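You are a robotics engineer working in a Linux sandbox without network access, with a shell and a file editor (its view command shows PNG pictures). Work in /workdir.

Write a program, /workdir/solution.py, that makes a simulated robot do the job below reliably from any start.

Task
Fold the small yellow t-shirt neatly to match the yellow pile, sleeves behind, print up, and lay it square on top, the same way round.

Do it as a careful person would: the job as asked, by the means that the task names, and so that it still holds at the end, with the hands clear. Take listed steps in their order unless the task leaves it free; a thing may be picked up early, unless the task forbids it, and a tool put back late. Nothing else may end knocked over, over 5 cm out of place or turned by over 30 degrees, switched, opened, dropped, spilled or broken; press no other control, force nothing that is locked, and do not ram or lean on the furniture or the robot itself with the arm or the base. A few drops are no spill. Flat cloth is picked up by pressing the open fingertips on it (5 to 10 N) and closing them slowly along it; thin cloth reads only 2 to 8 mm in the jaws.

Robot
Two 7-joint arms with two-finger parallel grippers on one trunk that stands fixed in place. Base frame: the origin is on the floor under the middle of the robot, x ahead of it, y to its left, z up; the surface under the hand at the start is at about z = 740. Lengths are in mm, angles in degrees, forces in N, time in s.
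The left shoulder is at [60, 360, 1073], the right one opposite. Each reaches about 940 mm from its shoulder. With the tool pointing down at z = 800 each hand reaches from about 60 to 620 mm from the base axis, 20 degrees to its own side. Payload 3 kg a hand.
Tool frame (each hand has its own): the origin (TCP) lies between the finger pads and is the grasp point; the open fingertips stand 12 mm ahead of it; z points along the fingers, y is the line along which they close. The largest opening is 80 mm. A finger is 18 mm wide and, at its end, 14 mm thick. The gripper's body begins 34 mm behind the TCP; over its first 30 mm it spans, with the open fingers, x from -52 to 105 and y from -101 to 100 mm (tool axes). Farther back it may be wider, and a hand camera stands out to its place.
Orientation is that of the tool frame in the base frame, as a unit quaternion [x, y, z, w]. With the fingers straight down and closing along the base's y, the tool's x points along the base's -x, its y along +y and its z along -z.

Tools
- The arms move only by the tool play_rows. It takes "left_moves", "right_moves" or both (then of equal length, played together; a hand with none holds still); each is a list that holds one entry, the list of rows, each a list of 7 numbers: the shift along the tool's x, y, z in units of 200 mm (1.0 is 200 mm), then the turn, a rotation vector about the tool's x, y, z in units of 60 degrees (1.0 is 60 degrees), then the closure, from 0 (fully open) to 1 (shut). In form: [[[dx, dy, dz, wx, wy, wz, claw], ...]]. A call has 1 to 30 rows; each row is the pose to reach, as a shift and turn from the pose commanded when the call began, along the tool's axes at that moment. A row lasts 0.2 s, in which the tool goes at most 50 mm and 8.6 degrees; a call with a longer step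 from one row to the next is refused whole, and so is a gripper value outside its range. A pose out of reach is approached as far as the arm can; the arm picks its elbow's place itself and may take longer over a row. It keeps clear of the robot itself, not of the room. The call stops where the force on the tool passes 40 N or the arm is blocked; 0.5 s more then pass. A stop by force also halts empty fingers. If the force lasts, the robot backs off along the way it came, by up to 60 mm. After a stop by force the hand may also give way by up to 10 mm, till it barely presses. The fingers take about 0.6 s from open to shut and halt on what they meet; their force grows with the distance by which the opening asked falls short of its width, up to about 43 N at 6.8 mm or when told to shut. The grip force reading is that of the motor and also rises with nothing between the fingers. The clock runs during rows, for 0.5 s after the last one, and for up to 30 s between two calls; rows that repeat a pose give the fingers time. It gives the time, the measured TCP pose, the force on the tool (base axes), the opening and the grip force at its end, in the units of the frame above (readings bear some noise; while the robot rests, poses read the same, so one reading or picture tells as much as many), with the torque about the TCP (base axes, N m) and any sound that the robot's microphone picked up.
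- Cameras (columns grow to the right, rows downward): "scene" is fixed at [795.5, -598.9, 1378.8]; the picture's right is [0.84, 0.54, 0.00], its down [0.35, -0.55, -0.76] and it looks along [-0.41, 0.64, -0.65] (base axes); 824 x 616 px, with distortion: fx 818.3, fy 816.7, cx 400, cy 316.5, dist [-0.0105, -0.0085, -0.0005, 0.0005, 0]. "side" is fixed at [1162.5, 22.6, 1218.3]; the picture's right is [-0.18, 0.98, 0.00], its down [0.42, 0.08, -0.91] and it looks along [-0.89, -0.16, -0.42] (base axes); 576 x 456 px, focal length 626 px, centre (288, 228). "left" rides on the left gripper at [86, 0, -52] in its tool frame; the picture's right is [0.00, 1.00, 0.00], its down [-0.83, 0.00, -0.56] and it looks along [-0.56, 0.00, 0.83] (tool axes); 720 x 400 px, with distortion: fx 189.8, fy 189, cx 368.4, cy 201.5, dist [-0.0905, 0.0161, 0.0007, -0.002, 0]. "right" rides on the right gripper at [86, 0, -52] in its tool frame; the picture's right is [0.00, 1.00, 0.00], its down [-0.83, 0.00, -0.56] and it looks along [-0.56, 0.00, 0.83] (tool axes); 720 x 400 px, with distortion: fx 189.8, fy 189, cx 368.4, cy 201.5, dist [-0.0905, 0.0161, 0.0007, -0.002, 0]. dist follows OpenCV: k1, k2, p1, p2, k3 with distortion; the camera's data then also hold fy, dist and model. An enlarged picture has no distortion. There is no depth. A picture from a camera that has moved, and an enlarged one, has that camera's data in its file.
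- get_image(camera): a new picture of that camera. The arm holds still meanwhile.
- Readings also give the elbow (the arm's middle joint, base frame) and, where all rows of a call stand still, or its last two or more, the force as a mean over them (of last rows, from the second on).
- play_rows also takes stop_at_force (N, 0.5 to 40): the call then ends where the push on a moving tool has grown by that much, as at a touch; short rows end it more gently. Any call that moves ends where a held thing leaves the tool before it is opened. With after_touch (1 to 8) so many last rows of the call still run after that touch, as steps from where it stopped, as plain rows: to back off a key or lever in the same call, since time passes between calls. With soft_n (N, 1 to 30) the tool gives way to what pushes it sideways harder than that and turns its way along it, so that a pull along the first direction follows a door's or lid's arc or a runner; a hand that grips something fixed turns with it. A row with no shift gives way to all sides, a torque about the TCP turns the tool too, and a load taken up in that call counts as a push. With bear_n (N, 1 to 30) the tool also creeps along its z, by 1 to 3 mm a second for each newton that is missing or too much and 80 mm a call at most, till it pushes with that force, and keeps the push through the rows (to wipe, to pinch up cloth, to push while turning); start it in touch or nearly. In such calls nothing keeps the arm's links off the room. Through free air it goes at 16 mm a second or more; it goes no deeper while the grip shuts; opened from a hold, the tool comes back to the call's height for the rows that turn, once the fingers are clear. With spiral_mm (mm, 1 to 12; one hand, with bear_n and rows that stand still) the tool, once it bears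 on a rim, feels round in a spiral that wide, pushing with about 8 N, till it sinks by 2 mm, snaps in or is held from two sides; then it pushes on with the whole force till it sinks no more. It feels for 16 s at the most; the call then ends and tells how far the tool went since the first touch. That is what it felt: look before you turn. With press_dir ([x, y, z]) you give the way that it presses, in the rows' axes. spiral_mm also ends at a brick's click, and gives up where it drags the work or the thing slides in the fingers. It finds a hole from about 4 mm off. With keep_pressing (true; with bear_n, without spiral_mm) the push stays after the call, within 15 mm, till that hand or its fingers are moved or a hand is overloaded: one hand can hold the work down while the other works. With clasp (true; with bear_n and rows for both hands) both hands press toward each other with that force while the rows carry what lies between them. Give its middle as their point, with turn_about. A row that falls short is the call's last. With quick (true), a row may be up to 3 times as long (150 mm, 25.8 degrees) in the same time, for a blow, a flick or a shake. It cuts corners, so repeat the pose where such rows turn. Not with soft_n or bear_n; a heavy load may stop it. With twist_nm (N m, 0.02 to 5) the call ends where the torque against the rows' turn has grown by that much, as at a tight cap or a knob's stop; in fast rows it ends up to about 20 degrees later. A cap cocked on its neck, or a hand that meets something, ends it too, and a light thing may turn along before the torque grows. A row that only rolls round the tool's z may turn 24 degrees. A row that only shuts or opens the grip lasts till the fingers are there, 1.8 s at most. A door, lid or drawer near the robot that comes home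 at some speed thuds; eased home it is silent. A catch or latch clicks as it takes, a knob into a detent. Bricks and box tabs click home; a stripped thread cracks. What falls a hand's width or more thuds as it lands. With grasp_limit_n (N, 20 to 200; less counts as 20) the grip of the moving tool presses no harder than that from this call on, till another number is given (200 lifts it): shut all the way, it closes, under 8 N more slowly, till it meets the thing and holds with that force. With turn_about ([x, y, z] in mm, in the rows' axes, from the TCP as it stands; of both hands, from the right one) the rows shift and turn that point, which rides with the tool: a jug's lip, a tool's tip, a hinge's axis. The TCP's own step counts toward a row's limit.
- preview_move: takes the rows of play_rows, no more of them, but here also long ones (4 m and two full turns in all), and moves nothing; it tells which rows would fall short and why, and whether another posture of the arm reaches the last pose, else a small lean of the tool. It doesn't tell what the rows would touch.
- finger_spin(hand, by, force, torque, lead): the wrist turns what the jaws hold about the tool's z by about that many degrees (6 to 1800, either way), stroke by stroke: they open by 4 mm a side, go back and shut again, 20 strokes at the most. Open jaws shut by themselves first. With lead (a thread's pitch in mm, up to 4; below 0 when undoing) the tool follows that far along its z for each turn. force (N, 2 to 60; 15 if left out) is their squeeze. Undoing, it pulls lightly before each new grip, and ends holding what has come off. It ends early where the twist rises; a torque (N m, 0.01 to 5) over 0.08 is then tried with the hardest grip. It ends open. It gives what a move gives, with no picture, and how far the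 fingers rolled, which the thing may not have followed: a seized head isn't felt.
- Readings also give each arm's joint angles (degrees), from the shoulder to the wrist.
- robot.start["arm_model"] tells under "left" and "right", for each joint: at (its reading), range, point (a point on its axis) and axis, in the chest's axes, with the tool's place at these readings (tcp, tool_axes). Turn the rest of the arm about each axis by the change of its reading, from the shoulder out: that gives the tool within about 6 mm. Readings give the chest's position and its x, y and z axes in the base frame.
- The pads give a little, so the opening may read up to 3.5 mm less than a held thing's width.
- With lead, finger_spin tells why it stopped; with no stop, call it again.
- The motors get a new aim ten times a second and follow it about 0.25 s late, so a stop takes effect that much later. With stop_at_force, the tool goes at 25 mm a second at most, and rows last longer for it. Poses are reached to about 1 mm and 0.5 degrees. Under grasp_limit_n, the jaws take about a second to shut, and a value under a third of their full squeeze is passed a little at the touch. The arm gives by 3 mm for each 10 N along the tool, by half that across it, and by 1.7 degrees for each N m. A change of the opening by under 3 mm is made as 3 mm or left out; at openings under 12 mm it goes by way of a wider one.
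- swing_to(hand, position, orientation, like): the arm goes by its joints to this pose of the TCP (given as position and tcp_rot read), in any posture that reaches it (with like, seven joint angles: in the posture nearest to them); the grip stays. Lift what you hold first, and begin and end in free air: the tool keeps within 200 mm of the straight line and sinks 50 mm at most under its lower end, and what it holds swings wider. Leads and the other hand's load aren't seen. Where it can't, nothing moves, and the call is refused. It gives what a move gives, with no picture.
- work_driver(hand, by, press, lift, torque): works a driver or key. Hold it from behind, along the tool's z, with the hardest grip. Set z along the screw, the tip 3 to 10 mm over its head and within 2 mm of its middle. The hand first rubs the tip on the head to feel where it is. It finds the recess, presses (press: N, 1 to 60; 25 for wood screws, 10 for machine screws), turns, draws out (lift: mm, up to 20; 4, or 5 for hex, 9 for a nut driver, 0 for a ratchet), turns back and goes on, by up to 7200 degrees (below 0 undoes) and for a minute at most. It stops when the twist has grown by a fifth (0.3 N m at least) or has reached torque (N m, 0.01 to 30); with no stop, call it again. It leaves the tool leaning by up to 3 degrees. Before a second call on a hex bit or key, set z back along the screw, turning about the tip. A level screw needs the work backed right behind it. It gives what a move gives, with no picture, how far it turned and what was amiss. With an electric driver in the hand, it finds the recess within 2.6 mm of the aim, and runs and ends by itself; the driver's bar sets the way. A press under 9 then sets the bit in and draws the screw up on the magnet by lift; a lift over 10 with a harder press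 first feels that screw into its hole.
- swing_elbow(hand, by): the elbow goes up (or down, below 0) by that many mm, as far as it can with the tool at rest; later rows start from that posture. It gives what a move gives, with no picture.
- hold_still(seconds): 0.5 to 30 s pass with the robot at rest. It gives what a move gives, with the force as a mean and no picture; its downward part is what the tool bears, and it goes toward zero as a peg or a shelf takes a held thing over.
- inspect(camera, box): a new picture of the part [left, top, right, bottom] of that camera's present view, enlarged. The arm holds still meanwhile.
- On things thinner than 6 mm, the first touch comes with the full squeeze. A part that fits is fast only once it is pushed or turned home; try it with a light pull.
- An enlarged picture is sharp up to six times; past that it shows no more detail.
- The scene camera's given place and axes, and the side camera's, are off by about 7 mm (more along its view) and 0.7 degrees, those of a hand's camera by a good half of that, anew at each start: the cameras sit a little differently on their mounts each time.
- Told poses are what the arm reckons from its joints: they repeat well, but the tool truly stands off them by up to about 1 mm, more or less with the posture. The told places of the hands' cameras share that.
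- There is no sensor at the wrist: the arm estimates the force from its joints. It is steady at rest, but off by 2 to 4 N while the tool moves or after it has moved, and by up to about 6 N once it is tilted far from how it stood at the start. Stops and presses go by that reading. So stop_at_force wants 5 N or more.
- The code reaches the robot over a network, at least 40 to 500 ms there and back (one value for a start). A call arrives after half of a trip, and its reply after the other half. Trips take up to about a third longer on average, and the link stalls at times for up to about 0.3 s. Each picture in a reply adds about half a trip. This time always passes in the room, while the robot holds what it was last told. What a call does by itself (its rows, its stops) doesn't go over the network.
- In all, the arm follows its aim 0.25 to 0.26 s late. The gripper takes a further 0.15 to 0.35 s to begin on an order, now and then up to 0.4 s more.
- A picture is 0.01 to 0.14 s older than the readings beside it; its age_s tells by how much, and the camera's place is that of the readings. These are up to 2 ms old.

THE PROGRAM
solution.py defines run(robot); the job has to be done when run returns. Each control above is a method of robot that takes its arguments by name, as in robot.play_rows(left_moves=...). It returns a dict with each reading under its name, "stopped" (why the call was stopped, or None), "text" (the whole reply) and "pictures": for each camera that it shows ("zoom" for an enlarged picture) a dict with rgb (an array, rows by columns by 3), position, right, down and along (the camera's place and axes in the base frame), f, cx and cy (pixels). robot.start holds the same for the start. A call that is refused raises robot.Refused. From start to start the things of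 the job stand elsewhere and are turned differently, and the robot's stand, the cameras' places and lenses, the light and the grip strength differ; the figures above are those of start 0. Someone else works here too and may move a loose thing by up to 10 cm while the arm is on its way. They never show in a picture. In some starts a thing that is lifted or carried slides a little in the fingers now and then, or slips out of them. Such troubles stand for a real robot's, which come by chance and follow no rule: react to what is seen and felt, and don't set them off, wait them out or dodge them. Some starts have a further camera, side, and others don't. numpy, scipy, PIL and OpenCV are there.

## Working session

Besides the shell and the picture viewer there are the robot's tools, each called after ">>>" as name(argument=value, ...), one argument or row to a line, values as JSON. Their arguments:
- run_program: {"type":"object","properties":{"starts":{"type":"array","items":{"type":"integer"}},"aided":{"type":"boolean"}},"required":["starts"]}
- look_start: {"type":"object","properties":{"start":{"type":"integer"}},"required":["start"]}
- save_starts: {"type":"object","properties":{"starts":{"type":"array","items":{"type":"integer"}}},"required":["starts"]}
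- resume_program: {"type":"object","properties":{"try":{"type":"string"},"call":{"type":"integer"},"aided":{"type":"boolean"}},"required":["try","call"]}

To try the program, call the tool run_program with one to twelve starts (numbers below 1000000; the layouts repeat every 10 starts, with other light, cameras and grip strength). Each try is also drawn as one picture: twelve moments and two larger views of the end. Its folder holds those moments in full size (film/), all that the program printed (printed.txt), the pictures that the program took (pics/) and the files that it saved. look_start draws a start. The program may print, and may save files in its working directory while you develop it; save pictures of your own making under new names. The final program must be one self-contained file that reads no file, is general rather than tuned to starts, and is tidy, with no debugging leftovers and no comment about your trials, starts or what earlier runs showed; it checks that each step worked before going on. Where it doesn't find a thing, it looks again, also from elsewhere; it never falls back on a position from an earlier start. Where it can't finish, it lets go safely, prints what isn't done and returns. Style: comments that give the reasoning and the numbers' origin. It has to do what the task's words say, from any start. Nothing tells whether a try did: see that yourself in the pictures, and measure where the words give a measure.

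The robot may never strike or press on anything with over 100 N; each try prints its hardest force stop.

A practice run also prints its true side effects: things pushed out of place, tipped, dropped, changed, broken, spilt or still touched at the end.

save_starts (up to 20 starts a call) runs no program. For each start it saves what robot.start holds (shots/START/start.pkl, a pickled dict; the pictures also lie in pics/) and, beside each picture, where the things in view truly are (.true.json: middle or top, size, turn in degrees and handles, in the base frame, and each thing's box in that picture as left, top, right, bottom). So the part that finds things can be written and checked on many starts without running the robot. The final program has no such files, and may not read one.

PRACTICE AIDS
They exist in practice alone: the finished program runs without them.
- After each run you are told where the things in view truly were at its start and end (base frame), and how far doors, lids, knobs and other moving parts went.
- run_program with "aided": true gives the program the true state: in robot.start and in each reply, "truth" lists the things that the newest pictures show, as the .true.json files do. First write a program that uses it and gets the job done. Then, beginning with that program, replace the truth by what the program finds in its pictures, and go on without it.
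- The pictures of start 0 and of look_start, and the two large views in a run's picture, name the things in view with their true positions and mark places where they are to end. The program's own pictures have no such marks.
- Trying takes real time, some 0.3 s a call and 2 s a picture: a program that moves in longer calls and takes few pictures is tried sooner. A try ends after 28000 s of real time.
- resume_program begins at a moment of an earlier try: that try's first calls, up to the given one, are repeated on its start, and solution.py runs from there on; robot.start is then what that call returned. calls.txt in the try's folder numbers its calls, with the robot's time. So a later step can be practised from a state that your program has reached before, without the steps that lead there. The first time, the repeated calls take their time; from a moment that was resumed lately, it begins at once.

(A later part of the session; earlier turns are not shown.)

```bash
cd /workdir; sed -n 1,560p dev/main.py
```

```text
"""Fold the yellow t-shirt like those on the yellow pile and lay it on top of them.

1. Open it out.  What hangs lowest from any grip is a corner, so a few regrasps end with
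   two opposite corners in the hands.  Laid down by these, the shirt shows its shoulders or
   its hem.  Hung by the shoulders and then by the hem, it comes to lie flat, print up.
2. Fold the sides.  Pinched at both ends of one lengthwise fold and draped to and fro, it
   becomes a strip with the print up and both sleeves behind.
3. Fold it in half.  Picked up across its middle and trailed onto the pile, the hem half
   ends under the collar half.
Each step ends with a look, and what is seen decides the next one.

Places on the table are complex numbers x + iy, directions are complex numbers of length 1,
and heights count from the table top.  Lengths are in mm, angles in degrees.
"""
from collections import namedtuple
from contextlib import suppress
from functools import lru_cache, partial
from itertools import product

import cv2
import numpy as np
from scipy import ndimage
from scipy.optimize import least_squares
from scipy.spatial.transform import Rotation
import os, re, time  #D
np.set_printoptions(precision=1, suppress=True, linewidth=220)  #D
_LOG = open('log.txt', 'w'); _N = [0]  #D
START = int((re.findall(r'start(\d+)', os.getcwd()) or [0])[-1])  #D
def log(*a): print(*[np.round(v, 2) if isinstance(v, (float, complex)) else v for v in a], file=_LOG, flush=True)  #D
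def save(name, rgb): _N[0] += 1; cv2.imwrite('v%02d_%s.jpg' % (_N[0], name), np.ascontiguousarray(rgb[..., ::-1]))  #D

# The robot, from its description.
HANDS = ('left', 'right')
OTHER = {'left': 'right', 'right': 'left'}
SIDE = {'left': 1, 'right': -1}
SHOULDER = {'left': 60 + 360j, 'right': 60 - 360j}
TABLE = 740.0
SHOULDER_HEIGHT = 1073.0 - TABLE
CAMERA_AT = np.array([86.0, 0.0, -52.0])
CAMERA_AXES = np.array([[0, 1, 0], [-0.826, 0, -0.563], [-0.563, 0, 0.826]])
# Distance from shoulder to wrist within which the elbow keeps off the ends of its range.
STRETCH = (225, 707)
# Turn of the hand against the arm's direction that the last joint allows, less 15 degrees.
YAW_RANGE = {'left': (-194, 104), 'right': (-104, 194)}

# The shirt's measures as u + iv: u runs from the back of the neck to the hem, v across.
COLLAR, SHOULDER_SEAM = -13 + 51j, 28 + 135j
SLEEVE_TIP, CUFF_END, ARMPIT, HEM_CORNER = 90 + 245j, 163 + 192j, 150 + 152j, 402 + 150j
BAND = 122                     # u of the middle of the print's red line
# Where a lengthwise fold is pinched, by the neck and by the hem; its edge comes to lie 4 farther out.
CREASES = np.array([50 + 78j, 382 + 76j])
# The strip's free edge and its held one, from the print's middle.  On its way to the pile it spreads by
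# about 30, more on the free side, whose flap falls open if it is too narrow.
FREE_EDGE, HELD_EDGE = 71, 82
# The strip's width at both ends of the crease; the hem spreads most.
WIDTHS = FREE_EDGE + HELD_EDGE - np.array([0, 4])
# Where the cloth leaves fingers that hold an end: 20 in from its rim, and what the pinch takes up.
GRIPS = {'neck': 57 + 116j, 'sleeves': 100 + 190j, 'hem': HEM_CORNER - 30 - 16j}
WAIST = 211                    # u of the cross fold: the pile's length, less the collar's points
# A folded shirt of the pile, about its middle: its red line, its size and its thickness.
PILE_BAND, PILE_LENGTH, PILE_WIDTH, LAYER = 27, 222, 183, 21

APART = 16                     # lean by which two hands make room for each other's wrists
DRIFT = 20                     # once the pile has been nudged this far, it is given a wider berth
FEASIBLE = 7                   # a plan that costs more breaks a limit of the arms or the table
TIME_LIMIT = 1700              # s; no new attempt is begun after this
TIME_LIMIT = 950  #D


class Mishap(Exception):
    """A step didn't work out; the job goes on from a fresh look."""


class Lost(Mishap):
    """The shirt doesn't lie where or how it was meant to."""


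# ---------------------------------------------------------------------------- geometry

def cis(angle):
    return np.exp(1j * np.radians(angle))


def deg(z):
    return np.angle(z, deg=True)


def unit(z):
    return z / (np.abs(z) + 1e-9)


def dot(a, b):
    return (a * np.conj(b)).real


def wall(excess, scale):
    """A cost that is 1 at a limit and grows e-fold with each `scale` past it."""
    return np.exp(np.minimum(excess / scale, 40))


def mirrored(half):
    """The closed outline of which these points are one half."""
    half = np.array(half, complex)
    return np.concatenate([half, np.conj(half[::-1])])


def pair(place):
    return np.array([place, np.conj(place)])


def convex_hull(places):
    return cv2.convexHull(np.float32(np.column_stack([places.real, places.imag])))[:, 0] @ [1, 1j]


def along_outline(corners, step):
    return np.concatenate([np.linspace(a, b, int(abs(b - a) / step) + 1, endpoint=False)
                           for a, b in zip(corners, np.roll(corners, -1))])


def clipped(points, least=-np.inf, most=np.inf):
    return np.real(points) + 1j * np.clip(np.imag(points), least, most)


FLAT = mirrored([-2 + 15j, -5 + 36j, COLLAR, -5 + 59j, SHOULDER_SEAM, SLEEVE_TIP, CUFF_END, ARMPIT, HEM_CORNER])
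FOLDED = mirrored([-95 + 15j, -108 + 49j, -99 + 58j, -87 + 88j, 97 + 87j, 107 + 76j])


class Frame:
    """Axes on the table: an origin and the direction of u; v is to its left, or with sign -1 its right."""

    def __init__(self, origin, axis, sign=1):
        self.origin, self.axis, self.sign = origin, axis, sign

    def __call__(self, local):
        return self.origin + self.axis * (local if self.sign > 0 else np.conj(local))

    def way(self, local):
        return self(local) - self.origin

    def local(self, place):
        local = (place - self.origin) / self.axis
        return local if self.sign > 0 else np.conj(local)


# ---------------------------------------------------------------------------- the arms

def tool_axes(yaw, lean):
    """Fingers down and turned by yaw, then pointing toward `lean` by its length in degrees.

    They close along i * cis(yaw), and the camera is on the side -cis(yaw).
    """
    tilt = Rotation.from_rotvec([lean.imag, -lean.real, 0], degrees=True)
    return (tilt * Rotation.from_euler('z', yaw, degrees=True)).as_matrix() @ np.diag([-1.0, 1, -1])


def posture(hand, place, height, lean):
    """The distance from shoulder to wrist, and the wrist's bend, with the elbow up.

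    The wrist is 207 behind the TCP and 88 off its axis; upper arm and forearm measure 327 and 393.
    """
    tilt = np.radians(np.abs(lean))
    level, up = np.sin(tilt) * unit(lean), -np.cos(tilt)
    away, rise = SHOULDER[hand] - place + 207 * level, SHOULDER_HEIGHT - height + 207 * up
    axial = dot(away, level) + rise * up
    line = -axial + 1j * (np.sqrt(np.abs(away) ** 2 + rise ** 2 - axial ** 2) - 88)
    length = np.abs(line)
    at_wrist = np.degrees(np.arccos(np.clip((393 ** 2 - 327 ** 2 + length ** 2) / (2 * 393 * length), -1, 1)))
    return length, deg(line) - at_wrist - 12


def overstretch(hand, place, height, lean):
    """By how many mm a pose is beyond the elbow's range, or the wrist's, which ends at -33 degrees."""
    length, bend = posture(hand, place, height, lean)
    return np.max([length - STRETCH[1], STRETCH[0] - length, 3 * (-24 - bend)], axis=0)


def spin(hand, place, lean):
    """The sideways lean of a low hand whose wrist is about straight, which makes the forearm spin."""
    return np.abs((lean / unit(place - SHOULDER[hand])).imag) / (1 + wall(posture(hand, place, 13, lean)[1] - 5, 4))


def allowed_yaw(hand, place, yaw):
    return np.clip(yaw, *(deg(place - SHOULDER[hand]) + np.array(YAW_RANGE[hand])))


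# A way point of two hands that hold the cloth between them; speed is in mm a row.
Stop = namedtuple('Stop', 'places heights lean gap speed', defaults=(0, 0, 25))


def to(place=np.nan, height=np.nan, yaw=np.nan, lean=np.nan, gap=np.nan):
    """A way point of one hand; what is left out stays as it is."""
    return np.array([place, height, yaw, lean, gap], complex)


def balls(hand, place, height, lean, yaw=None):
    """An arm with its elbow up, as balls (place, height, radius) that include a margin.

    The forearm bulges to its left at the wrist, and its other end sways.  With a yaw, the
    gripper's body is added.
    """
    tilt = np.radians(np.abs(lean))
    back, up = -np.sin(tilt) * unit(lean), np.cos(tilt)
    out = unit(place + 207 * back - SHOULDER[hand])
    wrist, level = place + 207 * back - 88 * out, height + 207 * up + 88 * dot(back, out)
    forearm, rise = 0.75 * (SHOULDER[hand] - wrist), 630 - level
    parts = [(place + 110 * back, height + 110 * up, 66), (place + 237 * back, height + 237 * up, 50),
             (wrist, level, 84), (wrist + 36j * out, level, 84),
             (wrist + 36j * out + 0.3 * forearm, level + 0.3 * rise, 70), (wrist + 0.6 * forearm, level + 0.6 * rise, 80)]
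    if yaw is not None:
        parts += [(place + 60 * back + cis(yaw) * side, height + 60 * up, 45) for side in (70j, -70j, -80)]
    return parts


def clearance(left, right):
    """Room between the two arms; each is given by the arguments of `balls`."""
    return np.min([np.hypot(np.abs(a - b), height_a - height_b) - radius_a - radius_b
                   for a, height_a, radius_a in balls('left', *left)
                   for b, height_b, radius_b in balls('right', *right)], axis=0)


def parked(hand):
    """Out of the other arm's way and above all that stands on the table."""
    return to(SHOULDER[hand] + 450 * cis(55 * SIDE[hand]), 330, 55 * SIDE[hand], 0)


def off_trunk(place):
    """The lean that tips the wrist away from the trunk, near which a hand can't rise otherwise."""
    return -25 * unit(place)


def within_reach(hand, place):
    return SHOULDER[hand] + unit(place - SHOULDER[hand]) * np.clip(abs(place - SHOULDER[hand]), 380, 820)


def viewing(hand, target, height):
    """The pose that has the camera over the target, or as near to that as the arm gets."""
    distance, outward = abs(target - SHOULDER[hand]), unit(target - SHOULDER[hand])
    radius = np.clip(distance, 300, 560)
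    # The fingers hide the far rim of the picture, so its middle aims 17 degrees past the
    # target; the camera itself looks 34 degrees ahead of the fingers.
    lean = (np.degrees(np.arctan2(distance - radius, height)) - 17) * outward
    x, y, z = tool_axes(deg(outward), lean) @ CAMERA_AT
    return to(SHOULDER[hand] + radius * outward - complex(x, y), height - z, deg(outward), lean, 80)


class Arms:
    """Plays way points as rows and keeps track of the commanded poses and of what is held."""

    def __init__(self, robot):
        self.robot, self.reading = robot, robot.start
        if 't' not in self.reading: self.reading = robot.hold_still(seconds=.5)  #D
        self.pose, self.axes, self.holding = {}, {}, set()
        for hand in HANDS:
            self.pose[hand] = to(yaw=0, gap=self.reading[hand + '_width'])
            self.pose[hand][2] = deg(complex(*self.reading[hand + '_position'][:2]) - SHOULDER[hand]) + SIDE[hand] * self.reading[hand + '_joint angles'][6]  #D
            self.take_reading(hand)

    def place(self, hand):
        return self.pose[hand][0]

    def height(self, hand):
        return self.pose[hand][1].real

    def yaw(self, hand):
        return self.pose[hand][2].real

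    def has_cloth(self, hand):
        """Shut on nothing the jaws read 0, on one layer 2 mm."""
        return self.reading[hand + '_width'] > 1

    def take_stock(self):
        """After a call that broke off, go by what the jaws read."""
        self.holding = {hand for hand in HANDS if 1 < self.reading[hand + '_width'] < 25}
        for hand in HANDS:
            self.pose[hand][4] = 0 if hand in self.holding else max(40, self.reading[hand + '_width'])

    def take_reading(self, hand):
        x, y, z = self.reading[hand + '_position']
        axes = Rotation.from_quat(self.reading[hand + '_tcp_rot']).as_matrix()
        lean = unit(complex(*axes[:2, 2])) * np.degrees(np.arccos(min(1, -axes[2, 2])))
        upright = tool_axes(0, lean).T @ axes
        yaw = self.yaw(hand) + deg(complex(upright[0, 0], -upright[1, 0]) / cis(self.yaw(hand)))
        self.pose[hand] = to(complex(x, y), z - TABLE, yaw, lean, self.pose[hand][4])
        self.axes[hand] = axes

    @staticmethod
    def reachable_axes(hand, pose):
        """The pose's axes, leaning out or in by as much as it takes to reach its place."""
        place, height, yaw, lean = pose[0], pose[1].real, pose[2].real, pose[3]
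        far = posture(hand, place, height, lean)[0] > np.mean(STRETCH)
        leans = lean + (1 if far else -1) * unit(place - SHOULDER[hand]) * np.arange(90)
        # Near the table the hand's body, 105 from its axis, limits the lean.
        leans = leans[np.abs(leans) <= max(abs(lean), min(60, 28 + height / 4))]
        lean = leans[np.argmin(np.maximum(overstretch(hand, place, height, leans), 0))]
        return tool_axes(allowed_yaw(hand, place, yaw), lean)

    def steps(self, ways, speeds):
        """Cut the ways into steps that a row allows (50 mm and 8.6 degrees), both hands abreast."""
        pose, axes, steps = dict(self.pose), dict(self.axes), []
        for k in range(max(map(len, ways.values()))):
            start = dict(pose)
            goal = {hand: np.where(np.isnan(way[k]), pose[hand], way[k]) if k < len(way) else pose[hand]
                    for hand, way in ways.items()}
            change = np.abs([goal[hand] - pose[hand] for hand in ways])
            if change.max() < 1.2:
                continue
            count = np.ceil(max(np.hypot(change[:, 0], change[:, 1]).max() / speeds[min(k, len(speeds) - 1)],
                                np.hypot(change[:, 2], change[:, 3]).max() / 8, 1))
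            for progress in np.arange(1, count + 1) / count:
                aim = {hand: self.between(hand, start[hand], goal[hand], progress) for hand in ways}
                turn = {hand: Rotation.from_matrix(axes[hand].T @ self.reachable_axes(hand, aim[hand]))
                        for hand in ways}
                parts = int(max(max(np.degrees(turn[hand].magnitude()) / 8.4,
                                    np.linalg.norm((aim[hand] - pose[hand])[:2]) / 49.8) for hand in ways)) + 1
                for share in np.arange(1, parts + 1) / parts:
                    steps.append({hand: (pose[hand] + share * (aim[hand] - pose[hand]),
                                         axes[hand] @ Rotation.from_rotvec(share * turn[hand].as_rotvec()).as_matrix())
                                  for hand in ways})
                for hand in ways:
                    pose[hand], axes[hand] = steps[-1][hand]
        return steps

    def between(self, hand, start, goal, progress):
        """A pose on the straight line; a hand that moves alone bends it round its shoulder."""
        pose = start + progress * (goal - start)
        if len(self.holding) < 2:
            away = np.array([start[0], goal[0], pose[0]]) - SHOULDER[hand]
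            pose[0] = SHOULDER[hand] + unit(away[2]) * max(abs(away[2]), min(430, *np.abs(away[:2])))
        return pose

    def would_meet(self, steps):
        """Whether these steps leave the arms no room, and less than they have now."""
        poses = [self.pose]
        for step in steps:
            poses.append({hand: step[hand][0] if hand in step else poses[-1][hand] for hand in HANDS})
        poses = [np.array([pose[hand] for pose in poses]).T for hand in HANDS]
        room = clearance(*[(pose[0], pose[1].real, pose[3], pose[2].real) for pose in poses])
        if room.min() < 25: log('   room', room.min(), room.argmin(), len(room))  #D
        return room.min() < min(0, room[0] - 5)

    def row(self, hand, pose, axes):
        change = pose - self.pose[hand]
        shift = self.axes[hand].T @ [change[0].real, change[0].imag, change[1].real]
        turn = Rotation.from_matrix(self.axes[hand].T @ axes).as_rotvec(degrees=True)
        return [float(v) for v in (*shift / 200, *turn / 60, np.clip(1 - pose[4].real / 80, 0, 1))]

    def play(self, steps, **options):
        try:
            self.reading = self.robot.play_rows(
                **{hand + '_moves': [[self.row(hand, *step[hand]) for step in steps]] for hand in steps[0]}, **options)
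        except self.robot.Refused as refusal:
            raise Mishap(str(refusal)) from None

    def feel_down(self, hand, height):
        """Sink toward a height until the fingers meet something."""
        self.play(self.steps({hand: [to(height=height)]}, (6,)), stop_at_force=6)
        self.take_reading(hand)
        log('  felt', self.height(hand), self.reading['stopped'], self.reading[hand + '_wrist_force'])  #D

    def move(self, speeds=(48,), **ways):
        """Lead each hand through its way points; speeds are in mm a row, one for each leg.

        Hands that would meet on the way go one after the other, if possible in the order given.
        """
        steps = self.steps(ways, speeds)
        if steps and self.would_meet(steps):
            if len(ways) == 2 and len(self.holding) < 2:
                for order in (list(ways), list(ways)[::-1]):
                    if not self.would_meet([step for hand in order for step in self.steps({hand: ways[hand]}, speeds)]):
                        for hand in order:
                            self.move(speeds, **{hand: ways[hand]})
                        return
            raise Mishap('the arms would meet')
        for first in range(0, len(steps), 30):
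            for hand in ways:
                self.raise_elbow(hand)
            chunk = steps[first:first + 30]
            self.play(chunk)
            for hand in ways:
                self.pose[hand], self.axes[hand] = chunk[-1][hand]
            log('  t=%.1f (%d rows)' % (self.reading['t'], len(chunk)), *[f"{h[0].upper()} {np.round(self.reading[h + '_position'])} y{self.yaw(h):.0f} w{self.reading[h + '_width']} F{np.round(self.reading[h + '_wrist_force']).astype(int).tolist()} j3 {self.reading[h + '_joint angles'][2]:.0f} e{((complex(*self.reading[h + '_elbow'][:2]) - SHOULDER[h]) / unit(self.place(h) - SHOULDER[h])).imag:.0f}" for h in ways])  #D
            self.settle(ways)

    def settle(self, hands):
        """Check that these hands are where they were sent, and still hold what they held."""
        trouble = self.reading['stopped']
        if self.reading['t'] > TIME_LIMIT + 70: raise SystemExit  #D
        for hand in hands:
            x, y, z = self.reading[hand + '_position']
            miss = np.hypot(abs(complex(x, y) - self.place(hand)), z - TABLE - self.height(hand))
            if miss > 4: log('   MISS', hand, miss, self.pose[hand])  #D
            if miss > 4 or self.reading['stopped']:
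                self.take_reading(hand)
            if miss > 25:
                trouble = trouble or f'the {hand} arm fell short'
            if self.pose[hand][4].real > 10:
                self.holding.discard(hand)
        if trouble: log('   TEXT', [l for l in self.reading['text'].split('\n') if not l.startswith(('left_', 'right_', 'chest', 't:'))])  #D
        for hand in [hand for hand in self.holding if not self.has_cloth(hand)]:
            self.holding.discard(hand)
            trouble = f'the cloth slipped out of the {hand} hand'
        if trouble:
            raise Mishap(trouble)

    def raise_elbow(self, hand):
        """Row by row an elbow wanders sideways, until the arm is in its own way."""
        elbow = complex(*self.reading[hand + '_elbow'][:2]) - SHOULDER[hand]
        wrist = self.place(hand) - 207 * complex(*self.axes[hand][:2, 2]) - SHOULDER[hand]
        if abs(dot(elbow, 1j * unit(wrist))) > 120 and self.height(hand) > 25:
            self.reading = self.robot.swing_elbow(hand=hand, by=200)
            log('  t=%.1f ELBOW' % self.reading['t'], hand, dot(elbow, 1j * unit(wrist)), dot(complex(*self.reading[hand + '_elbow'][:2]) - SHOULDER[hand], 1j * unit(wrist)), self.reading[hand + '_position'], self.reading['stopped'])  #D

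    def approach(self, goals):
        """Ways for empty hands, up and over to poses well above the table, in the order given.

        An arm whose third joint has wound up, or that has far to turn, is swung there at once.
        """
        ways = {}
        for hand, goal in goals.items():
            if abs(self.reading[hand + '_joint angles'][2]) > 42 or abs(goal[2] - self.yaw(hand)) > 125:
                self.move(**ways, **{hand: [self.rise(hand)]})
                ways = {arrived: [to(), to()] for arrived in ways}
                self.swing(hand, np.where(np.isnan(goal), self.pose[hand], goal))
            ways[hand] = [self.rise(hand), goal]
        return ways

    def inner_first(self):
        """The hand that is over the table goes first and so makes room for the other."""
        return sorted(HANDS, key=lambda hand: SIDE[hand] * self.place(hand).imag)

    def close_in(self, goals):
        """Like `approach`, for poses so near each other that both arms need a plain posture.

        A swing wants more room than rows do, so it ends off to the hand's own side.
        """
        for hand in self.inner_first():
            self.move(**{hand: [self.rise(hand)]})
            aside = unit(unit(goals[hand][0] - goals[OTHER[hand]][0]) + 1.5j * SIDE[hand])
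            for distance in (45, 110, 200):
                if self.swing(hand, goals[hand] + [distance * aside, 0, 0, 0, 0]):
                    break
        return {hand: [to(), goal] for hand, goal in goals.items()}

    def swing(self, hand, goal):
        """Go to a pose by the joints, into a plain posture; False if the arm finds no way."""
        place, bearing = goal[0], deg(goal[0] - SHOULDER[hand])
        yaw = allowed_yaw(hand, place, goal[2].real)
        try:
            self.reading = self.robot.swing_to(
                hand=hand, position=[place.real, place.imag, TABLE + goal[1].real],
                orientation=Rotation.from_matrix(self.reachable_axes(hand, goal)).as_quat().tolist(),
                like=[-SIDE[hand] * bearing, 0, 0, 125, 0, 55, SIDE[hand] * (yaw - bearing)])
        except self.robot.Refused as refusal:
            log('  SWING REFUSED', refusal)  #D
            return False
        self.pose[hand][2] = yaw
        self.take_reading(hand)
        log('  t=%.1f swing' % self.reading['t'], hand, self.reading[hand + '_position'], self.reading[hand + '_joint angles'], self.reading['stopped'])  #D
        return True

    def carry(self, stops, apart=0, loose=0):
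        """Move both hands with the cloth between them; they turn with the line that joins them.

        Stops have the left hand first.  `apart` leans the wrists away from each other.  The way
        through the first `loose` stops may bend to give the arms room.
        """
        places = np.array([self.place(hand) for hand in HANDS])
        heights, yaws = np.array([self.pose[hand][1:3].real for hand in HANDS]).T
        middle, half = places.mean(), (places[0] - places[1]) / 2
        ticks, outward = 20 * np.arange(-7, 8), np.array([1, -1])
        shifts, ways, legs = (ticks[:, None] + 1j * ticks).ravel(), {hand: [] for hand in HANDS}, []
        for k, ((left, right), new_heights, lean, gap, speed) in enumerate(stops):
            ratio = (left - right) / 2 / half
            # Short chords, so that the span hardly changes while the pair turns.
            count = int(max(abs(deg(ratio)) / 20, abs((left + right) / 2 - middle) / 140 if k <= loose else 0)) + 1
            for remaining in range(count, 0, -1):
                middle += ((left + right) / 2 - middle) / remaining
                heights = heights + (new_heights - heights) / remaining
                half, yaws = half * ratio ** (1 / count), yaws + deg(ratio) / count
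                places, leans = middle + outward * half, lean - apart * outward * unit(half)
                if k < loose or (k == loose > 0 and remaining > 1):
                    cost = aloft_cost(places[:, None] + shifts, heights, leans) + np.abs(shifts) / 40
                    places = places + shifts[cost.argmin()]
                legs.append(speed)
                for hand, *pose in zip(HANDS, places, heights, yaws, leans):
                    ways[hand].append(to(*pose, gap))
        self.move(legs, **ways)

    def pinch(self, stances, gap, floor=0, close=False):
        """Press the open fingertips on the cloth with about 7 N, shut them and lift a little.

        A stance is (place, yaw, lean).  A floor above the table's is felt for.
        """
        for gap in (gap, gap + 14):
            # The fingertips stand 12 ahead of the TCP and are 18 wide.
            touch = {hand: floor + 1 + 12 * cis(abs(lean)).real + 9 * cis(abs(lean)).imag
                     for hand, (_, _, lean) in stances.items()}
            goals = {hand: to(stances[hand][0], 150, *stances[hand][1:], gap) if hand in stances else parked(hand)
                     for hand in sorted(self.inner_first(), key=stances.__contains__) if hand not in self.holding}
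            ways, close = self.close_in(goals) if close else self.approach(goals), False
            if floor > LAYER:
                self.move(**ways)
                for hand in stances:
                    self.feel_down(hand, touch[hand])
            else:
                for hand in stances:
                    ways[hand] += [to(height=touch[hand] + above) for above in (44, 8, 0)]
                # At 12 mm a row an unseen thing under the fingers is met with less than 100 N.
                self.move((48, 48, 40, 12, 8), **ways)
            # The arm gives by 0.3 mm for each N.
            level = {hand: self.height(hand) + np.clip(0.3 * (self.reading[hand + '_wrist_force'][2] - 6), -1.3, 8)
                     for hand in stances}
            try:
                self.move(**{hand: [to(height=level[hand]), to(gap=0)] for hand in stances})
            except Mishap:
                # Cloth that bunches under a fingertip needs more room.
                log('WEDGED')  #D
                self.move((1.5,), **{hand: [to(height=self.height(hand) + 3)] for hand in stances})
            self.move((16,), **{hand: [to(height=level[hand] + 15)] for hand in stances})
            self.holding |= {hand for hand in stances if self.has_cloth(hand)}
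            stances = {hand: stance for hand, stance in stances.items() if hand not in self.holding}
            if not stances:
                return
            log('EMPTY', stances)  #D
        raise Mishap('the fingers closed on nothing')

    def rise(self, hand, lean=np.nan):
        """Way point that clears the things on the table before the hand travels."""
        return to(height=max(self.height(hand), 150), lean=lean)

    def retreat(self):
        """Park both hands.  One arm may be in the other's way, so they take turns, the higher one first."""
        for turn, hand in product(range(3), sorted(HANDS, key=self.height, reverse=True)):
            try:
                self.move(**self.approach({hand: parked(hand)}))
            except Mishap:
                log('RETREAT', turn, hand)  #D
                if turn:
                    self.swing(hand, parked(hand))
                else:
                    with suppress(Mishap):
                        self.move(**{hand: [self.rise(hand, self.pose[hand][3] + off_trunk(self.place(hand)))]})

    def release(self, hand):
        self.move(**{hand: [to(gap=70), self.rise(hand)]})

    def picture(self, hand, places, height):
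        """An enlarged picture of these places; the box comes from the camera's stated lens."""
        away = np.asarray(places) - self.place(hand)
        rays = np.column_stack([away.real, away.imag, np.full(len(away), height - self.height(hand))])
        rays = (rays @ self.axes[hand] - CAMERA_AT) @ CAMERA_AXES.T
        rays = rays[:, :2] / np.maximum(rays[:, 2:], 30)
        r2 = np.minimum((rays ** 2).sum(1, keepdims=True), 6)
        pixels = [368, 201] + 190 * rays * (1 - 0.09 * r2 + 0.016 * r2 ** 2)
        box = [*np.clip(pixels.min(0), 0, [680, 360]), *np.clip(pixels.max(0), 40, [720, 400])]
        reply = self.robot.inspect(camera=hand, box=[int(v) for v in box])
        self.truth = ([t for t in reply.get('truth') or [] if 'small' in t['name']] or [None])[0]  #D
        if self.truth: log('   truth', {k: v for k, v in self.truth.items() if k in ('own_corners', 'neck', 'lies_open', 'top_z')})  #D
        return reply['pictures']['zoom']
```

```bash
cd /workdir; sed -n 560,1130p dev/main.py
```

```text
# ---------------------------------------------------------------------------- seeing

# Two places by which to take the shirt, the frame in which it lies there (with v toward the
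# first place), and how far its outline is off that of a flat shirt.
Edge = namedtuple('Edge', 'places frame flaw')
def band_length(top, cloth, band): return np.ptp(np.percentile(band.local(top.places[(top.redness > 0.14) & cloth & (np.abs(top.places - band.origin) < 70)]).imag, [1, 99])).round()  #D


class Top:
    """A hand camera's picture laid out on a level plane, as seen from straight above."""

    def __init__(self, picture, middle, half, height=4, mm=1.5):
        self.picture, self.height, self.mm, self.corner = picture, height, mm, middle + half * (1 + 1j)
        ticks = mm * np.arange(int(2 * half / mm))
        self.places = self.corner - ticks[:, None] - 1j * ticks
        self.camera, self.camera_height = complex(*picture['position'][:2]), picture['position'][2] - TABLE
        away = self.places - self.camera
        rays = np.dstack([away.real, away.imag, np.full(away.shape, height - self.camera_height)])
        depth = np.maximum(rays @ picture['along'], 1)
        x, y = rays @ picture['right'] / depth, rays @ picture['down'] / depth
        r2 = np.minimum(x * x + y * y, 7)
        k1, k2 = (0, 0) if picture.get('dist') is None else picture['dist'][:2]
        scale = 1 + k1 * r2 + k2 * r2 ** 2
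        column = picture['cx'] + picture['f'] * x * scale - 0.5
        row = picture['cy'] + picture.get('fy', picture['f']) * y * scale - 0.5
        rows, columns = picture['rgb'].shape[:2]
        own_hand = (y > 0.58) | ((y > 0.2) & (np.abs(x) > 0.25) & (np.abs(x) < 0.45 + 1.3 * (y - 0.2)))
        self.seen = (r2 < 6) & ~own_hand & (column > 0) & (column < columns - 1) & (row > 0) & (row < rows - 1)
        rgb = cv2.remap(picture['rgb'], column.astype(np.float32), row.astype(np.float32), cv2.INTER_LINEAR)
        self.draw = rgb.copy()  #D
        self.rgb = cv2.GaussianBlur(rgb.astype(np.float32), (0, 0), 0.8)
        # Colours as shares of the brightness, which shade leaves alone.  The shirt's yellow
        # reads 0.22 and wood under 0.15; in redness the shirt reads 0.06 and its red line 0.24.
        r, g, b = np.moveaxis(self.rgb / (self.rgb.sum(2, keepdims=True) + 20), 2, 0)
        self.redness = (r - g) * (g > b)
        self.yellow = (np.minimum(r, g) - b > 0.177) | (self.redness > 0.2)

    def index(self, places):
        offset = (self.corner - np.asarray(places)) / self.mm
        return np.array([offset.real, offset.imag])

    def read(self, field, places):
        places = np.asarray(places)
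        return ndimage.map_coordinates(np.asarray(field, np.float32), self.index(places.ravel()),
                                       order=1, mode='nearest').reshape(places.shape)

    def outside(self, mask):
        """Distance from a region, below zero within it."""
        return self.mm * (ndimage.distance_transform_edt(~mask) - ndimage.distance_transform_edt(mask))

    def filled(self, corners):
        mask = np.zeros(self.places.shape, np.uint8)
        return cv2.fillPoly(mask, [self.index(corners)[::-1].T.round().astype(np.int32)], 1) > 0

    def blobs(self, mask, least):
        """The connected parts of a region that are larger than `least` mm2, largest first."""
        labels, _ = ndimage.label(mask)
        areas = np.bincount(labels.ravel())[1:] * self.mm ** 2
        return [labels == k + 1 for k in np.argsort(-areas) if areas[k] > least]

    def cloth(self, without=False):
        """The largest piece of yellow cloth with its print, or None."""
        blobs = self.blobs(ndimage.binary_opening(ndimage.binary_fill_holes(self.yellow) & ~np.asarray(without)), 5000)
        return blobs[0] if blobs else None

    def bands(self, cloth):
        """The print's red lines, each as a frame whose v runs along the lettering."""
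        frames, red = [], (self.redness > 0.14) & cloth
        for blob in self.blobs(ndimage.binary_closing(red, iterations=int(6 / self.mm) + 1), 700):
            spots = self.places[blob]
            spread = ((spots - spots.mean()) ** 2).mean()
            frames.append(Frame(spots.mean(), 1j * unit(np.sqrt(spread))))
        return frames

    def outline(self, cloth):
        """The points round a region's rim, and which of them lie on its convex hull."""
        contour = max(cv2.findContours(cloth.astype(np.uint8), cv2.RETR_EXTERNAL, cv2.CHAIN_APPROX_NONE)[0], key=len)
        return self.places[contour[:, 0, 1], contour[:, 0, 0]], np.sort(cv2.convexHull(contour, returnPoints=False)[:, 0])

    def necks(self, cloth):
        """The stretches of the rim that are shaped like the collar between both shoulders."""
        (rim, _), found = self.outline(cloth), []
        model, reach = along_outline(FLAT, 6), int(45 / self.mm)
        model = model[model.real < 17]
        inward = unit(np.roll(rim, -reach) - np.roll(rim, reach)) * 1j
        inward *= np.sign(np.median(self.read(cloth, rim + 9 * inward)) - 0.5)
        rough = self.read(np.abs(self.outside(cloth)), rim[:, None] + inward[:, None] * model).mean(1)
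        for k in np.flatnonzero((rough < 8) & (rough == ndimage.minimum_filter1d(rough, reach, mode='wrap'))):
            frame, misses = self.fit(cloth, model, Frame(rim[k], inward[k]))
            shoulders = np.array([rim[np.abs(rim - frame(z)).argmin()] for z in pair(22 + 122j)])
            # The shoulders bend easily; it is the collar's two points that tell a neck.
            bend = np.polyval(np.polyfit(model.imag, misses, 3), model.imag)
            found.append(Edge(shoulders, frame, np.std(misses - bend) + 0.2 * np.std(bend)))
        return found

    def hems(self, cloth):
        """The straight edges between two corners that have the shirt's body behind them."""
        (rim, hull), found = self.outline(cloth), []
        model, reach = along_outline(FLAT, 10), int(45 / self.mm)
        bend = np.abs(deg((np.roll(rim, -reach) - rim) / (rim - np.roll(rim, reach) + 1e-9)))
        corners = rim[[k for k in np.flatnonzero((bend > 50) & (bend == ndimage.maximum_filter1d(bend, 2 * reach, mode='wrap')))
                       if np.abs(rim[hull] - rim[k]).min() < 10]]
        for ends in zip(corners, np.roll(corners, -1)):
            if abs(abs(ends[1] - ends[0]) - 2 * HEM_CORNER.imag) < 45:
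                axis = 1j * unit(ends[1] - ends[0])
                axis *= np.sign(dot(axis, np.mean(ends) - self.places[cloth].mean()))
                frame, misses = self.fit(cloth, model[model.real > 280], Frame(np.mean(ends) - HEM_CORNER.real * axis, axis))
                log('   hem', np.round(ends), 'flaw', np.abs(misses).mean())  #D
                found.append(Edge(np.array(sorted(ends, key=lambda end: -frame.local(end).imag)), frame, np.abs(misses).mean()))
        return found

    def print_up(self, frame, cloth):
        """Whether some of the print shows where it belongs in this frame."""
        letters = self.filled(frame(mirrored([60 + 65j, 190 + 65j]))) & cloth & (~self.yellow | (self.redness > 0.14))
        return letters.sum() * self.mm ** 2 > 300

    def creases(self, cloth, to_pile, pile_height):
        """Where a shirt that lies print up is to be pinched for either lengthwise fold.

        Only the neck, the hem and the side by that fold have to lie flat; flaws are 1 at their limits.
        What lies on the pile can't be made out, which is all right for anything but the fold's two ends.
        """
        found, outside, points = [], self.outside(cloth), along_outline(FLAT, 8)
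        neck, hem = (points.real < 22) & (points.imag > -60), (points.real > 400) & (points.imag > 0) & (points.imag < 120)
        seam = (points.real > 195) & (points.real < 370) & (points.imag > 0)
        for band, sign in product(self.bands(cloth | (to_pile < 25))[:2], (1, -1)):
            axis = band.axis * np.sign(dot(band.axis, self.places[cloth].mean() - band.origin))
            frame = Frame(band.origin - BAND * axis, axis, sign)
            for _ in range(2):
                shown = self.read(to_pile, frame(points)) > 10
                frame, _ = self.fit(cloth, points[shown & (neck | hem | seam)], frame)
            if shown[(neck | hem) & (points.imag > 40)].mean() < 0.8:
                continue
            # Cloth by the pile rises onto it, which shifts and bends it in the picture.
            near = np.interp(self.read(to_pile, frame(pair(COLLAR))).min(), [40, 70], [1, 0])
            rise = np.interp(self.read(to_pile, band.origin), [-10, 45], [pile_height, 0])
            shift = frame.local(band.origin + (self.camera - band.origin) * rise / self.camera_height) - BAND
            misses, slant = self.read(outside, frame(points)), deg((band.axis / frame.axis) ** 2) / 2
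            # A hem that is evenly short, being turned in or rising over the pile, does no harm.
            lack = np.median(misses[hem & shown])
            flaws = (np.abs(misses[neck & shown]).mean() / (7 + 14 * near), np.abs(misses * shown)[seam].max() / 20,
                     np.abs(misses[hem & shown] - lack).max() / 18, abs(lack) / 40,
                     max(abs(shift.real), abs(shift.imag)) / (22 + 14 * near), abs(slant) / (10 + 5 * near))
            # The fold at the neck goes by the print, less the width that the rise takes up, and
            # the fingers must stay on the hem.
            places = CREASES + [near * max(shift.real, 0) + 1j * (0.85 * shift.imag - rise / 6), -lack]
            log('CREASE', sign, 'shift', shift, 'flaws', np.array(flaws), 'band', band_length(self, cloth | (to_pile < 25), band), 'rise', rise, 'near', near); self.poly(frame(points[neck | hem | seam]), (255, 0, 255) if sign > 0 else (0, 255, 255)); [self.mark(z, (255, 0, 255) if sign > 0 else (0, 255, 255)) for z in frame(places)]; self.text('%.1f' % max(flaws), sign > 0)  #D
            if self.read(outside, frame(places)).max() < -10:
                found.append(Edge(frame(places), frame, max(flaws)))
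        return found

    def fit(self, mask, points, guess):
        """Lay points of an outline on a region's rim; gives their frame and how far outside each is."""
        outside = self.outside(mask).astype(np.float32)

        def frame(q):
            return Frame(complex(q[0], q[1]), cis(q[2]), guess.sign)

        def misses(q):
            return self.read(outside, frame(q)(points))

        def slopes(q):
            return np.column_stack([misses(q + step / 2) - misses(q - step / 2) for step in np.eye(3)])

        best = least_squares(misses, [guess.origin.real, guess.origin.imag, deg(guess.axis)], slopes,
                             loss='soft_l1', f_scale=4, x_scale=[4, 4, 1], max_nfev=30)
        return frame(best.x), best.fun
    def px(self, p): return tuple(int(round(v)) for v in self.index(p)[::-1])  #D
    def mark(self, p, col=(255, 0, 255), r=3): cv2.circle(self.draw, self.px(p), r, col, -1)  #D
    def poly(self, P, col=(255, 0, 255)): [cv2.line(self.draw, self.px(a), self.px(b), col, 1) for a, b in zip(P, np.roll(P, -1))]  #D
    def text(self, s, k=0): cv2.putText(self.draw, s, (4, len(self.draw) - 8 - 18 * k), 0, .55, (255, 255, 255), 2)  #D


def tip(spots, score):
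    """The outermost of a cloth's spots by some score, and the direction from it into the cloth."""
    end = spots[np.argmax(score)]
    return end, unit(spots[np.abs(spots - end) < 45].mean() - end)


def edges(local, u):
    """Where a cloth, given by its spots in a frame, ends to both sides at one u."""
    across = local.imag[np.abs(local.real - u) < 8]
    if len(across) < 20:
        raise Lost('the shirt is not where it was laid')
    return np.percentile(across, [0.5, 99.5])


# A folded shirt in one view: by how many mm its outline is off, and where its red line shows.
Sighting = namedtuple('Sighting', 'miss frame band top')


def folded_shirt(top):
    """Find a folded shirt by its red line and its outline."""
    cloth, found = ndimage.binary_fill_holes(top.yellow), [Sighting(np.inf, None, None, top)]
    for band in top.bands(cloth):
        # The print lies toward the fold, which tells the collar's end from the other.
        for axis in (band.axis, -band.axis):
            frame, misses = top.fit(cloth, along_outline(FOLDED, 8), Frame(band.origin - PILE_BAND * axis, axis))
            found.append(Sighting(np.abs(misses).mean() + 0.2 * abs(frame(PILE_BAND) - band.origin), frame, band.origin, top))
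    return min(found, key=lambda sighting: sighting.miss)


def pile_height(sightings):
    """The whole number of layers at which views from several places agree on where the red line is."""
    def spread(height):
        return np.std([band + (top.camera - band) * (height - top.height) / (top.camera_height - top.height)
                       for _, _, band, top in sightings])
    return min(LAYER * np.arange(2, 7), key=spread)


# ---------------------------------------------------------------------------- planning

def laying(half, depth, cut=0, short=0):
    """Stops by which two hands lay down what hangs `depth` below them, sinking as fast as they travel.

    They end at 200 + half and 200 - half, having come along v and dragged it by 60.  Beginning late
    by `cut` crumples that much of the far end, and ending early by `short` that much of the near end.
    """
    grips, way = 200 + np.array([half, -half]) + 60j * (short > 0), depth + 30 - cut
    short += 60 * (short > 0)
    stops = [Stop(grips - 1j * way, np.full(2, depth + 60), speed=48)]
    for remaining, height, speed in ((way, min(depth + 10, way), 25), (max(70, short), max(65, short), 34),
                                     (short, min(65, 28 + short / 2), 25)):
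        lean = -1j * np.interp(remaining, [0, 140], [20, 0])
        stops.append(Stop(grips - 1j * remaining, np.full(2, height), lean, 0, speed))
    return stops


def draping(widths):
    """Stops that lay a shirt on its print by one crease and go back over it, which leaves a strip.

    On the way out the free side is drawn straight, and that fixes where it lies.  On the way back
    the hands keep just slack enough not to drag it, and the new crease rolls along at half their
    speed.  They come down early, so that the flap under them is trailed flat and doesn't buckle.
    """
    out = [Stop(CREASES + 1j * v, np.full(2, height), speed=speed)
           for v, height, speed in ((-335, 390, 45), (-285, 300, 30), (-60, 140, 30), (-165, 155, 30))]
    # A crease ends twice the width from where it would lie flat.  The fingers stop 32 short of that:
    # it lies 20 beyond them, and the two folds are round.
    return out + [Stop(CREASES + 1j * (32 + v - 2 * widths), np.full(2, height), 1j * lean)
                  for v, height, lean in ((95, 80, 14), (50, 48, 20), (0, 36, 20))]


# The middle line of the strip that this leaves.
STRIP_LINE = 1j * np.mean(CREASES.imag - 1.5 * WIDTHS)


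def leaving(stop):
    """Stops that let go and slip the lower fingers out from under the cloth's end."""
< truncated lines 252-318 >
...)
        # Cloth may at need hang over the edge or touch the pile, but must keep off other things.
        self.for_cloth = [np.logaddexp(0, depth) for depth in
                          ((5 - self.to_edge) / 12, (15 - to_pile) / 10, (20 - self.to_things) / 12)]
        # Fingers reach 45 from the TCP; the hand's body clears the pile, but not taller things.
        self.for_hand = (wall(35 - self.to_edge, 15) + wall(50 - to_pile, 12) + 0.5 / (1 + wall(to_pile - 100, 15))
                         + wall(85 - self.to_things, 18))

    def cloth_cost(self, frame, outline, care=1):
        """For a piece of cloth lying in a frame; `care` weighs its lying on the pile."""
        points = along_outline(outline, 90)
        places = np.array([frame(z) for z in np.append(points, (points[::3] + points.mean()) / 2)])
        overhang, on_pile, on_things = (self.map.read(field, places) for field in self.for_cloth)
        overlap = care * on_pile + 2.5 * on_things
        return 4 * overhang.mean(0) + 4 * overlap.mean(0) + 0.5 * overlap.max(0)

    def fall_cost(self, frame, outline):
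        """A shirt stays put with a sixth of it over the table's edge, but half pulls the rest down."""
        points = along_outline(outline, 90)
        places = np.array([frame(z) for z in 0.7 * points + 0.3 * points.mean()])
        return wall(np.clip(0.5 - self.map.read(self.to_edge, places) / 60, 0, 1).mean(0) - 0.25, 0.025)

    def low_cost(self, place):
        return self.map.read(self.for_hand, place)

    def off_pile(self, place):
        """The place, shifted by up to 30 so that open fingers come down beside the pile."""
        slope = sum(step * self.map.read(self.to_pile, place + step) for step in (8, 8j, -8, -8j))
        return place + unit(slope) * np.clip(45 - self.map.read(self.to_pile, place), 0, 30)

    def pile_cost(self, place, yaw, lean):
        """For the fingers or the rim of the hand's body, 47 above their tips, coming down on the pile."""
        total, tilt = 0, cis(np.abs(lean))
        for offset, rise in [(z, 0) for z in (42j, -42j)] + [(z, 47) for z in (100j, -100j, 30 + 90j, 30 - 90j, 52, -105)]:
            offset = offset * cis(yaw)
            height = rise and rise * tilt.real + dot(offset, unit(lean)) * tilt.imag
            total += (np.clip(1 - self.map.read(self.to_pile, place + offset) / 12, 0, 2)
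                      * np.clip((self.pile_height + 2 - height) / 5, 0, 1))
        return total

    def pinch_cost(self, hand, place, closing=None):
        """A hand can lean out to reach 70 farther, but only about the line along which it closes."""
        away = place - SHOULDER[hand]
        share = 0.7 if closing is None else np.abs((unit(away) / closing).imag)
        return wall(np.abs(away) - 770 - 65 * share, 12) + wall(345 - np.abs(away), 12) + self.low_cost(place)

    def pair_cost(self, places, closing=None):
        return sum(self.pinch_cost(hand, place, closing) for hand, place in zip(HANDS, places)) + clash_cost(places)

    def waist_leans(self, places):
        """Two hands close together lean apart with their cameras outward, 105 from the fingers.

        A camera is 50 above the fingertips, so that over the pile its hand has to stand upright.
        """
        upright, leans = np.degrees((47 - self.pile_height) / 105), []
        for hand, place in zip(HANDS, places):
            inward = -SIDE[hand] * unit(places[0] - places[1])
            leans.append(inward * np.interp(self.map.read(self.to_pile, place - 105 * inward), [15, 45], [upright, APART]))
        return leans

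    def waist_cost(self, places):
        leans = self.waist_leans(places)
        return clash_cost(places, leans=leans) + sum(
            wall(overstretch(hand, place, 15, lean) + 8, 12) + spin(hand, place, lean) / 4 + self.low_cost(place)
            for hand, place, lean in zip(HANDS, places, leans))

    def way_cost(self, frame, hand, stops):
        """For stops given in a frame, with this hand's place first."""
        total, order = 0, slice(None, None, SIDE[hand])
        for stop in stops:
            places, heights = [frame(z) for z in stop.places[order]], stop.heights[order]
            leans = [frame.way(lean) for lean in np.full(2, stop.lean)[order]]
            total += aloft_cost(places, heights, leans)
            if heights.max() < 70:
                # Down here the way can't bend to make room for the arms.
                total += sum(map(self.low_cost, places)) + wall(8 - clearance(*zip(places, heights, leans)), 4) * 4
        return total

    def shove(self, frame, stops):
        """How much the cloth between the hands ends on the pile, which it can push along by up to 7 mm."""
        return self.map.read(self.for_cloth[1], [frame(z) for z in np.linspace(*stops[-1].places, 7) - 20j]).max(0)

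    def cheapest(self, kind, cost):
        """The place and direction with the least cost: a coarse search, then a fine one round it.

        Plans like one that has ended in a mishap cost more, so that it isn't simply repeated.
        """
        grid = self.map.places[::6, ::6][self.to_edge[::6, ::6] > -60]
        places, directions = grid[np.abs(grid - 60) < 950], cis(np.arange(0, 360, 12))
        for _ in range(2):
            places, directions = (a.ravel() for a in np.meshgrid(places, directions))
            costs = cost(places, directions) + sum(
                1.5 * np.exp(-np.abs(places - place) / 100 - 3 * np.abs(directions - direction))
                for failed, place, direction in self.failed_plans if failed == kind)
            place, direction = places[costs.argmin()], directions[costs.argmin()]
            ticks = np.arange(-36, 37, 6)
            places, directions = place + ticks[:, None] + 1j * ticks, direction * cis(np.arange(-12, 13, 2))
        return float(costs.min()), place, direction

    def trail_cost(self, hand, end, way):
        """For one hand to trail the shirt this way to an end, so that the other can take its tail."""
        other, order = OTHER[hand], slice(None, None, SIDE[hand])
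        total = carry_cost(hand, end - 535 * way, 520) + carry_cost(hand, end - 270 * way, 270) + carry_cost(hand, end, 90)
        total += np.minimum(self.low_cost(end - 30 * way), 2) + self.cloth_cost(Frame(end, -way), mirrored([80 + 50j, 490 + 50j]))
        # Its belly spreads by up to 130 to a side, and what hangs over the table's edge pulls the rest down.
        total += sum(wall(115 - self.map.read(self.to_edge, end - behind * way), 18) for behind in (170, 320))
        total += np.minimum(*[self.pinch_cost(h, end - 230 * way) for h in HANDS]) / 2
        total += sum(self.pinch_cost(other, end - behind * way) for behind in (370, 440)) / 2
        # The other hand first looks at the tail, from about where `viewing` puts it.
        away = end - 385 * way - SHOULDER[other]
        watching = SHOULDER[other] + unit(away) * np.clip(np.abs(away) + 70, 370, 630), 420, 0, deg(away)
        total += wall(20 - clearance(*((end, 90, 0), watching)[order]), 12)
        return total + clash_cost((end, end - 370 * way)[order], (90, 150)[order])

    def plan_trail(self, hand, start):
        """Where a hand that lifts the shirt at `start` ends trailing it, and which way."""
        _, end, way = self.cheapest(
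            hand, lambda end, way: self.trail_cost(hand, end, way) + np.abs(end - 535 * way - start) / 1000)
        self.last_plan = hand, end, way
        log('trail', hand, _, end, deg(way))  #D
        return end, way

    @lru_cache
    def handicap(self, hand):
        """The cost of this hand's best trail."""
        return self.cheapest(None, partial(self.trail_cost, hand))[0]

    def free_place(self, hand, near):
        """Where a hand can put the shirt down in a heap."""
        def cost(place, way):
            heap = self.cloth_cost(Frame(place, way), mirrored([-130 + 130j, 130 + 130j]))
            return heap + self.pinch_cost(hand, place) + np.abs(place - near) / 300
        return self.cheapest(None, cost)[1]

    def plan(self, name, hand, sign, cost, stops):
        """The plan with the frame of the least cost; the search turns it about the shirt's middle."""
        kind = name, hand, sign
        total, place, axis = self.cheapest(kind, lambda place, axis: cost(Frame(place - 200 * axis, axis, sign)))
        return Plan(total, hand, Frame(place - 200 * axis, axis, sign), stops, (kind, place, axis))

    def plan_lay(self, name, hand, signs, half, shape, care, sequel, savings):
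        """Where to lay down a shape that hangs from 200 + half, in this hand, and 200 - half.

        `sequel` gives the cost of what comes next, from the frame in which it will lie and whether
        its near end will be flat.  Where room is scarce, a saving (cut, short) shortens the way.
        """
        depth, plans = -shape.imag.min(), []
        for cut, short in savings:
            penalty, stops = cut / 30 + short / 40, laying(half, depth, cut, short)
            if plans and min(plan.cost for plan in plans) < penalty + 2:
                break

            def cost(frame):
                laid = clipped(shape, cut - depth, 30 - short)
                return (penalty + self.shove(frame, stops) * (1.5 if self.drift > DRIFT else 0.1)
                        + self.cloth_cost(frame, laid, care) + self.fall_cost(frame, laid)
                        + self.way_cost(frame, hand, [stops[0], stops[-1]]) + sequel(frame, not short))
            plans += [self.plan(name, hand, sign, cost, stops) for sign in signs]
        log('  plans', name, hand, signs, [round(p.cost, 1) for p in plans])  #D
        return min(plans, key=lambda plan: plan.cost)

    def taking_cost(self, frame, hand, places, closing=None):
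        """For pinching two places of a frame, the first of them with this hand."""
        return self.pair_cost([frame(z) for z in places[::SIDE[hand]]], closing)

    def plan_ends(self, length):
        """Where to lay a shirt that hangs from its longest stretch.

        Its shoulders will lie aslant, one way or the other, or else its hem will lie at the far
        end.  To miss one of these costs no more than a new try.
        """
        def sequel(frame, _):
            return sum(np.minimum(np.minimum(*[self.taking_cost(frame, hand, places) for hand in HANDS]), 3 * FEASIBLE) / 2
                       for places in 200 + np.array([[180 - 110j, -255j], [-180 - 110j, -255j], [135 - 295j, -135 - 295j]]))
        half = 0.48 * min(length, 460)
        shape = 200 + np.array([-half, half, 145 - 310j, -145 - 310j])
        # Cut short, this lay leaves a roll that is hard to read, so that is done only to spare the pile.
        savings = [(0, 0), (0, 40), (0, 90)] if self.drift > DRIFT else [(0, 0), (70, 0)]
        return self.plan_lay('ends', 'left', [1, -1], half, shape, 1, sequel, savings)

    def going_on_by_hem(self, shirt, print_up):
        """The cost of taking a shirt that lies in this frame by its hem, and how much dearer than
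        elsewhere it then is to lay it print up.
        """
        extra = {hand: self.plan_flat('hem', hand, not print_up).cost for hand in HANDS}
        return np.minimum(*[self.taking_cost(shirt, hand, pair(HEM_CORNER - 14 - 14j)) + extra[hand] - min(extra.values())
                            for hand in HANDS]) + 1.5 * (not print_up)

    def going_on_by_crease(self, shirt):
        """Likewise for taking it by a crease, whose ends have to be seen, and draping it."""
        extra, costs = {(hand, sign): self.plan_drape(hand, -sign).cost for hand in HANDS for sign in (1, -1)}, []
        for sign in (1, -1):
            side = Frame(shirt.origin, shirt.axis, sign)
            ends = sum(self.cloth_cost(side, np.array(end)) for end in ([COLLAR, SHOULDER_SEAM], [402 + 40j, HEM_CORNER]))
            costs.append(ends / 2 - min(extra.values()) + np.minimum(
                *[self.taking_cost(side, hand, CREASES, 1j * side.axis) + extra[hand, sign] for hand in HANDS]))
        return either(*costs)

    @lru_cache
    def plan_flat(self, end, hand, turn_over, print_up=True):
        """Where to lay a shirt that hangs from one end, with this hand at +v."""
        way = 1j if end == 'hem' else -1j

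        def sequel(frame, whole):
            shirt = Frame(frame(200 - way * GRIPS[end].real), frame.way(way))
            by_crease = self.going_on_by_crease(shirt) if whole and print_up and end != 'sleeves' else np.inf
            if end == 'hem':
                return by_crease
            return either(self.going_on_by_hem(shirt, print_up) + self.cloth_cost(shirt, mirrored([310 + 140j, HEM_CORNER])),
                          by_crease + 2 + 3 * turn_over)
        # The grip at +v comes to 200 + half at the neck and to 200 - half at the hem.
        return self.plan_lay(end, OTHER[hand] if end == 'hem' else hand, [-1 if turn_over else 1], GRIPS[end].imag,
                             200 + way * (FLAT - GRIPS[end].real), 0.4, sequel,
                             [(0, 0), (25, 0)] if end == 'hem' else [(0, 0), (0, 30), (0, 90)])

    @lru_cache
    def plan_drape(self, hand, sign):
        """Where to drape a shirt into a strip that the hands can then take across its middle."""
        stops, strip = draping(WIDTHS), STRIP_LINE + mirrored([-10 + 85j, 400 + 80j])

        def cost(frame):
            # A strip lands up to 20 mm and 5 degrees off its plan.
            waists = [[frame(WAIST - 10 + STRIP_LINE + off) + side * 60j * frame.axis * cis(turn) for side in (-1, 1)]
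                      for off, turn in ((15j, 5), (-15j, -5), (15j, -5), (-15j, 5))]
            return (self.way_cost(frame, hand, [stops[0], stops[2], stops[-1]]) + sum(map(self.waist_cost, waists)) / 4
                    + self.cloth_cost(frame, strip, 4) + self.fall_cost(frame, strip))
        return self.plan('drape', hand, sign, cost, stops)

    def avoid_last_plan(self):
        self.failed_plans += [self.last_plan] * bool(self.last_plan)
        self.forget_plans()

    def forget_plans(self):
        self.plan_flat.cache_clear()
        self.plan_drape.cache_clear()


# ---------------------------------------------------------------------------- the job

class Job:
    def __init__(self, robot):
        self.robot, self.arms = robot, Arms(robot)
        self.room, self.shirt, self.let_go_at, self.pile_covered = None, None, [], False
        # What the shirt was last laid down by, which way its hem should lie since, and how many
        # lays and mishaps there have been since it was opened out.
        self.laid_by, self.hemward, self.setbacks = None, 0, 0
        # Whether the print may be up though it doesn't show, as when the top is folded over.
        self.unseen_print = [False]
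        # The frame in which the shirt lies as a strip, if it does, and whether it has been laid on the pile.
        self.strip, self.stacked = None, False

    # -- looking

    def snap(self, hand, target, half, height=4):
```

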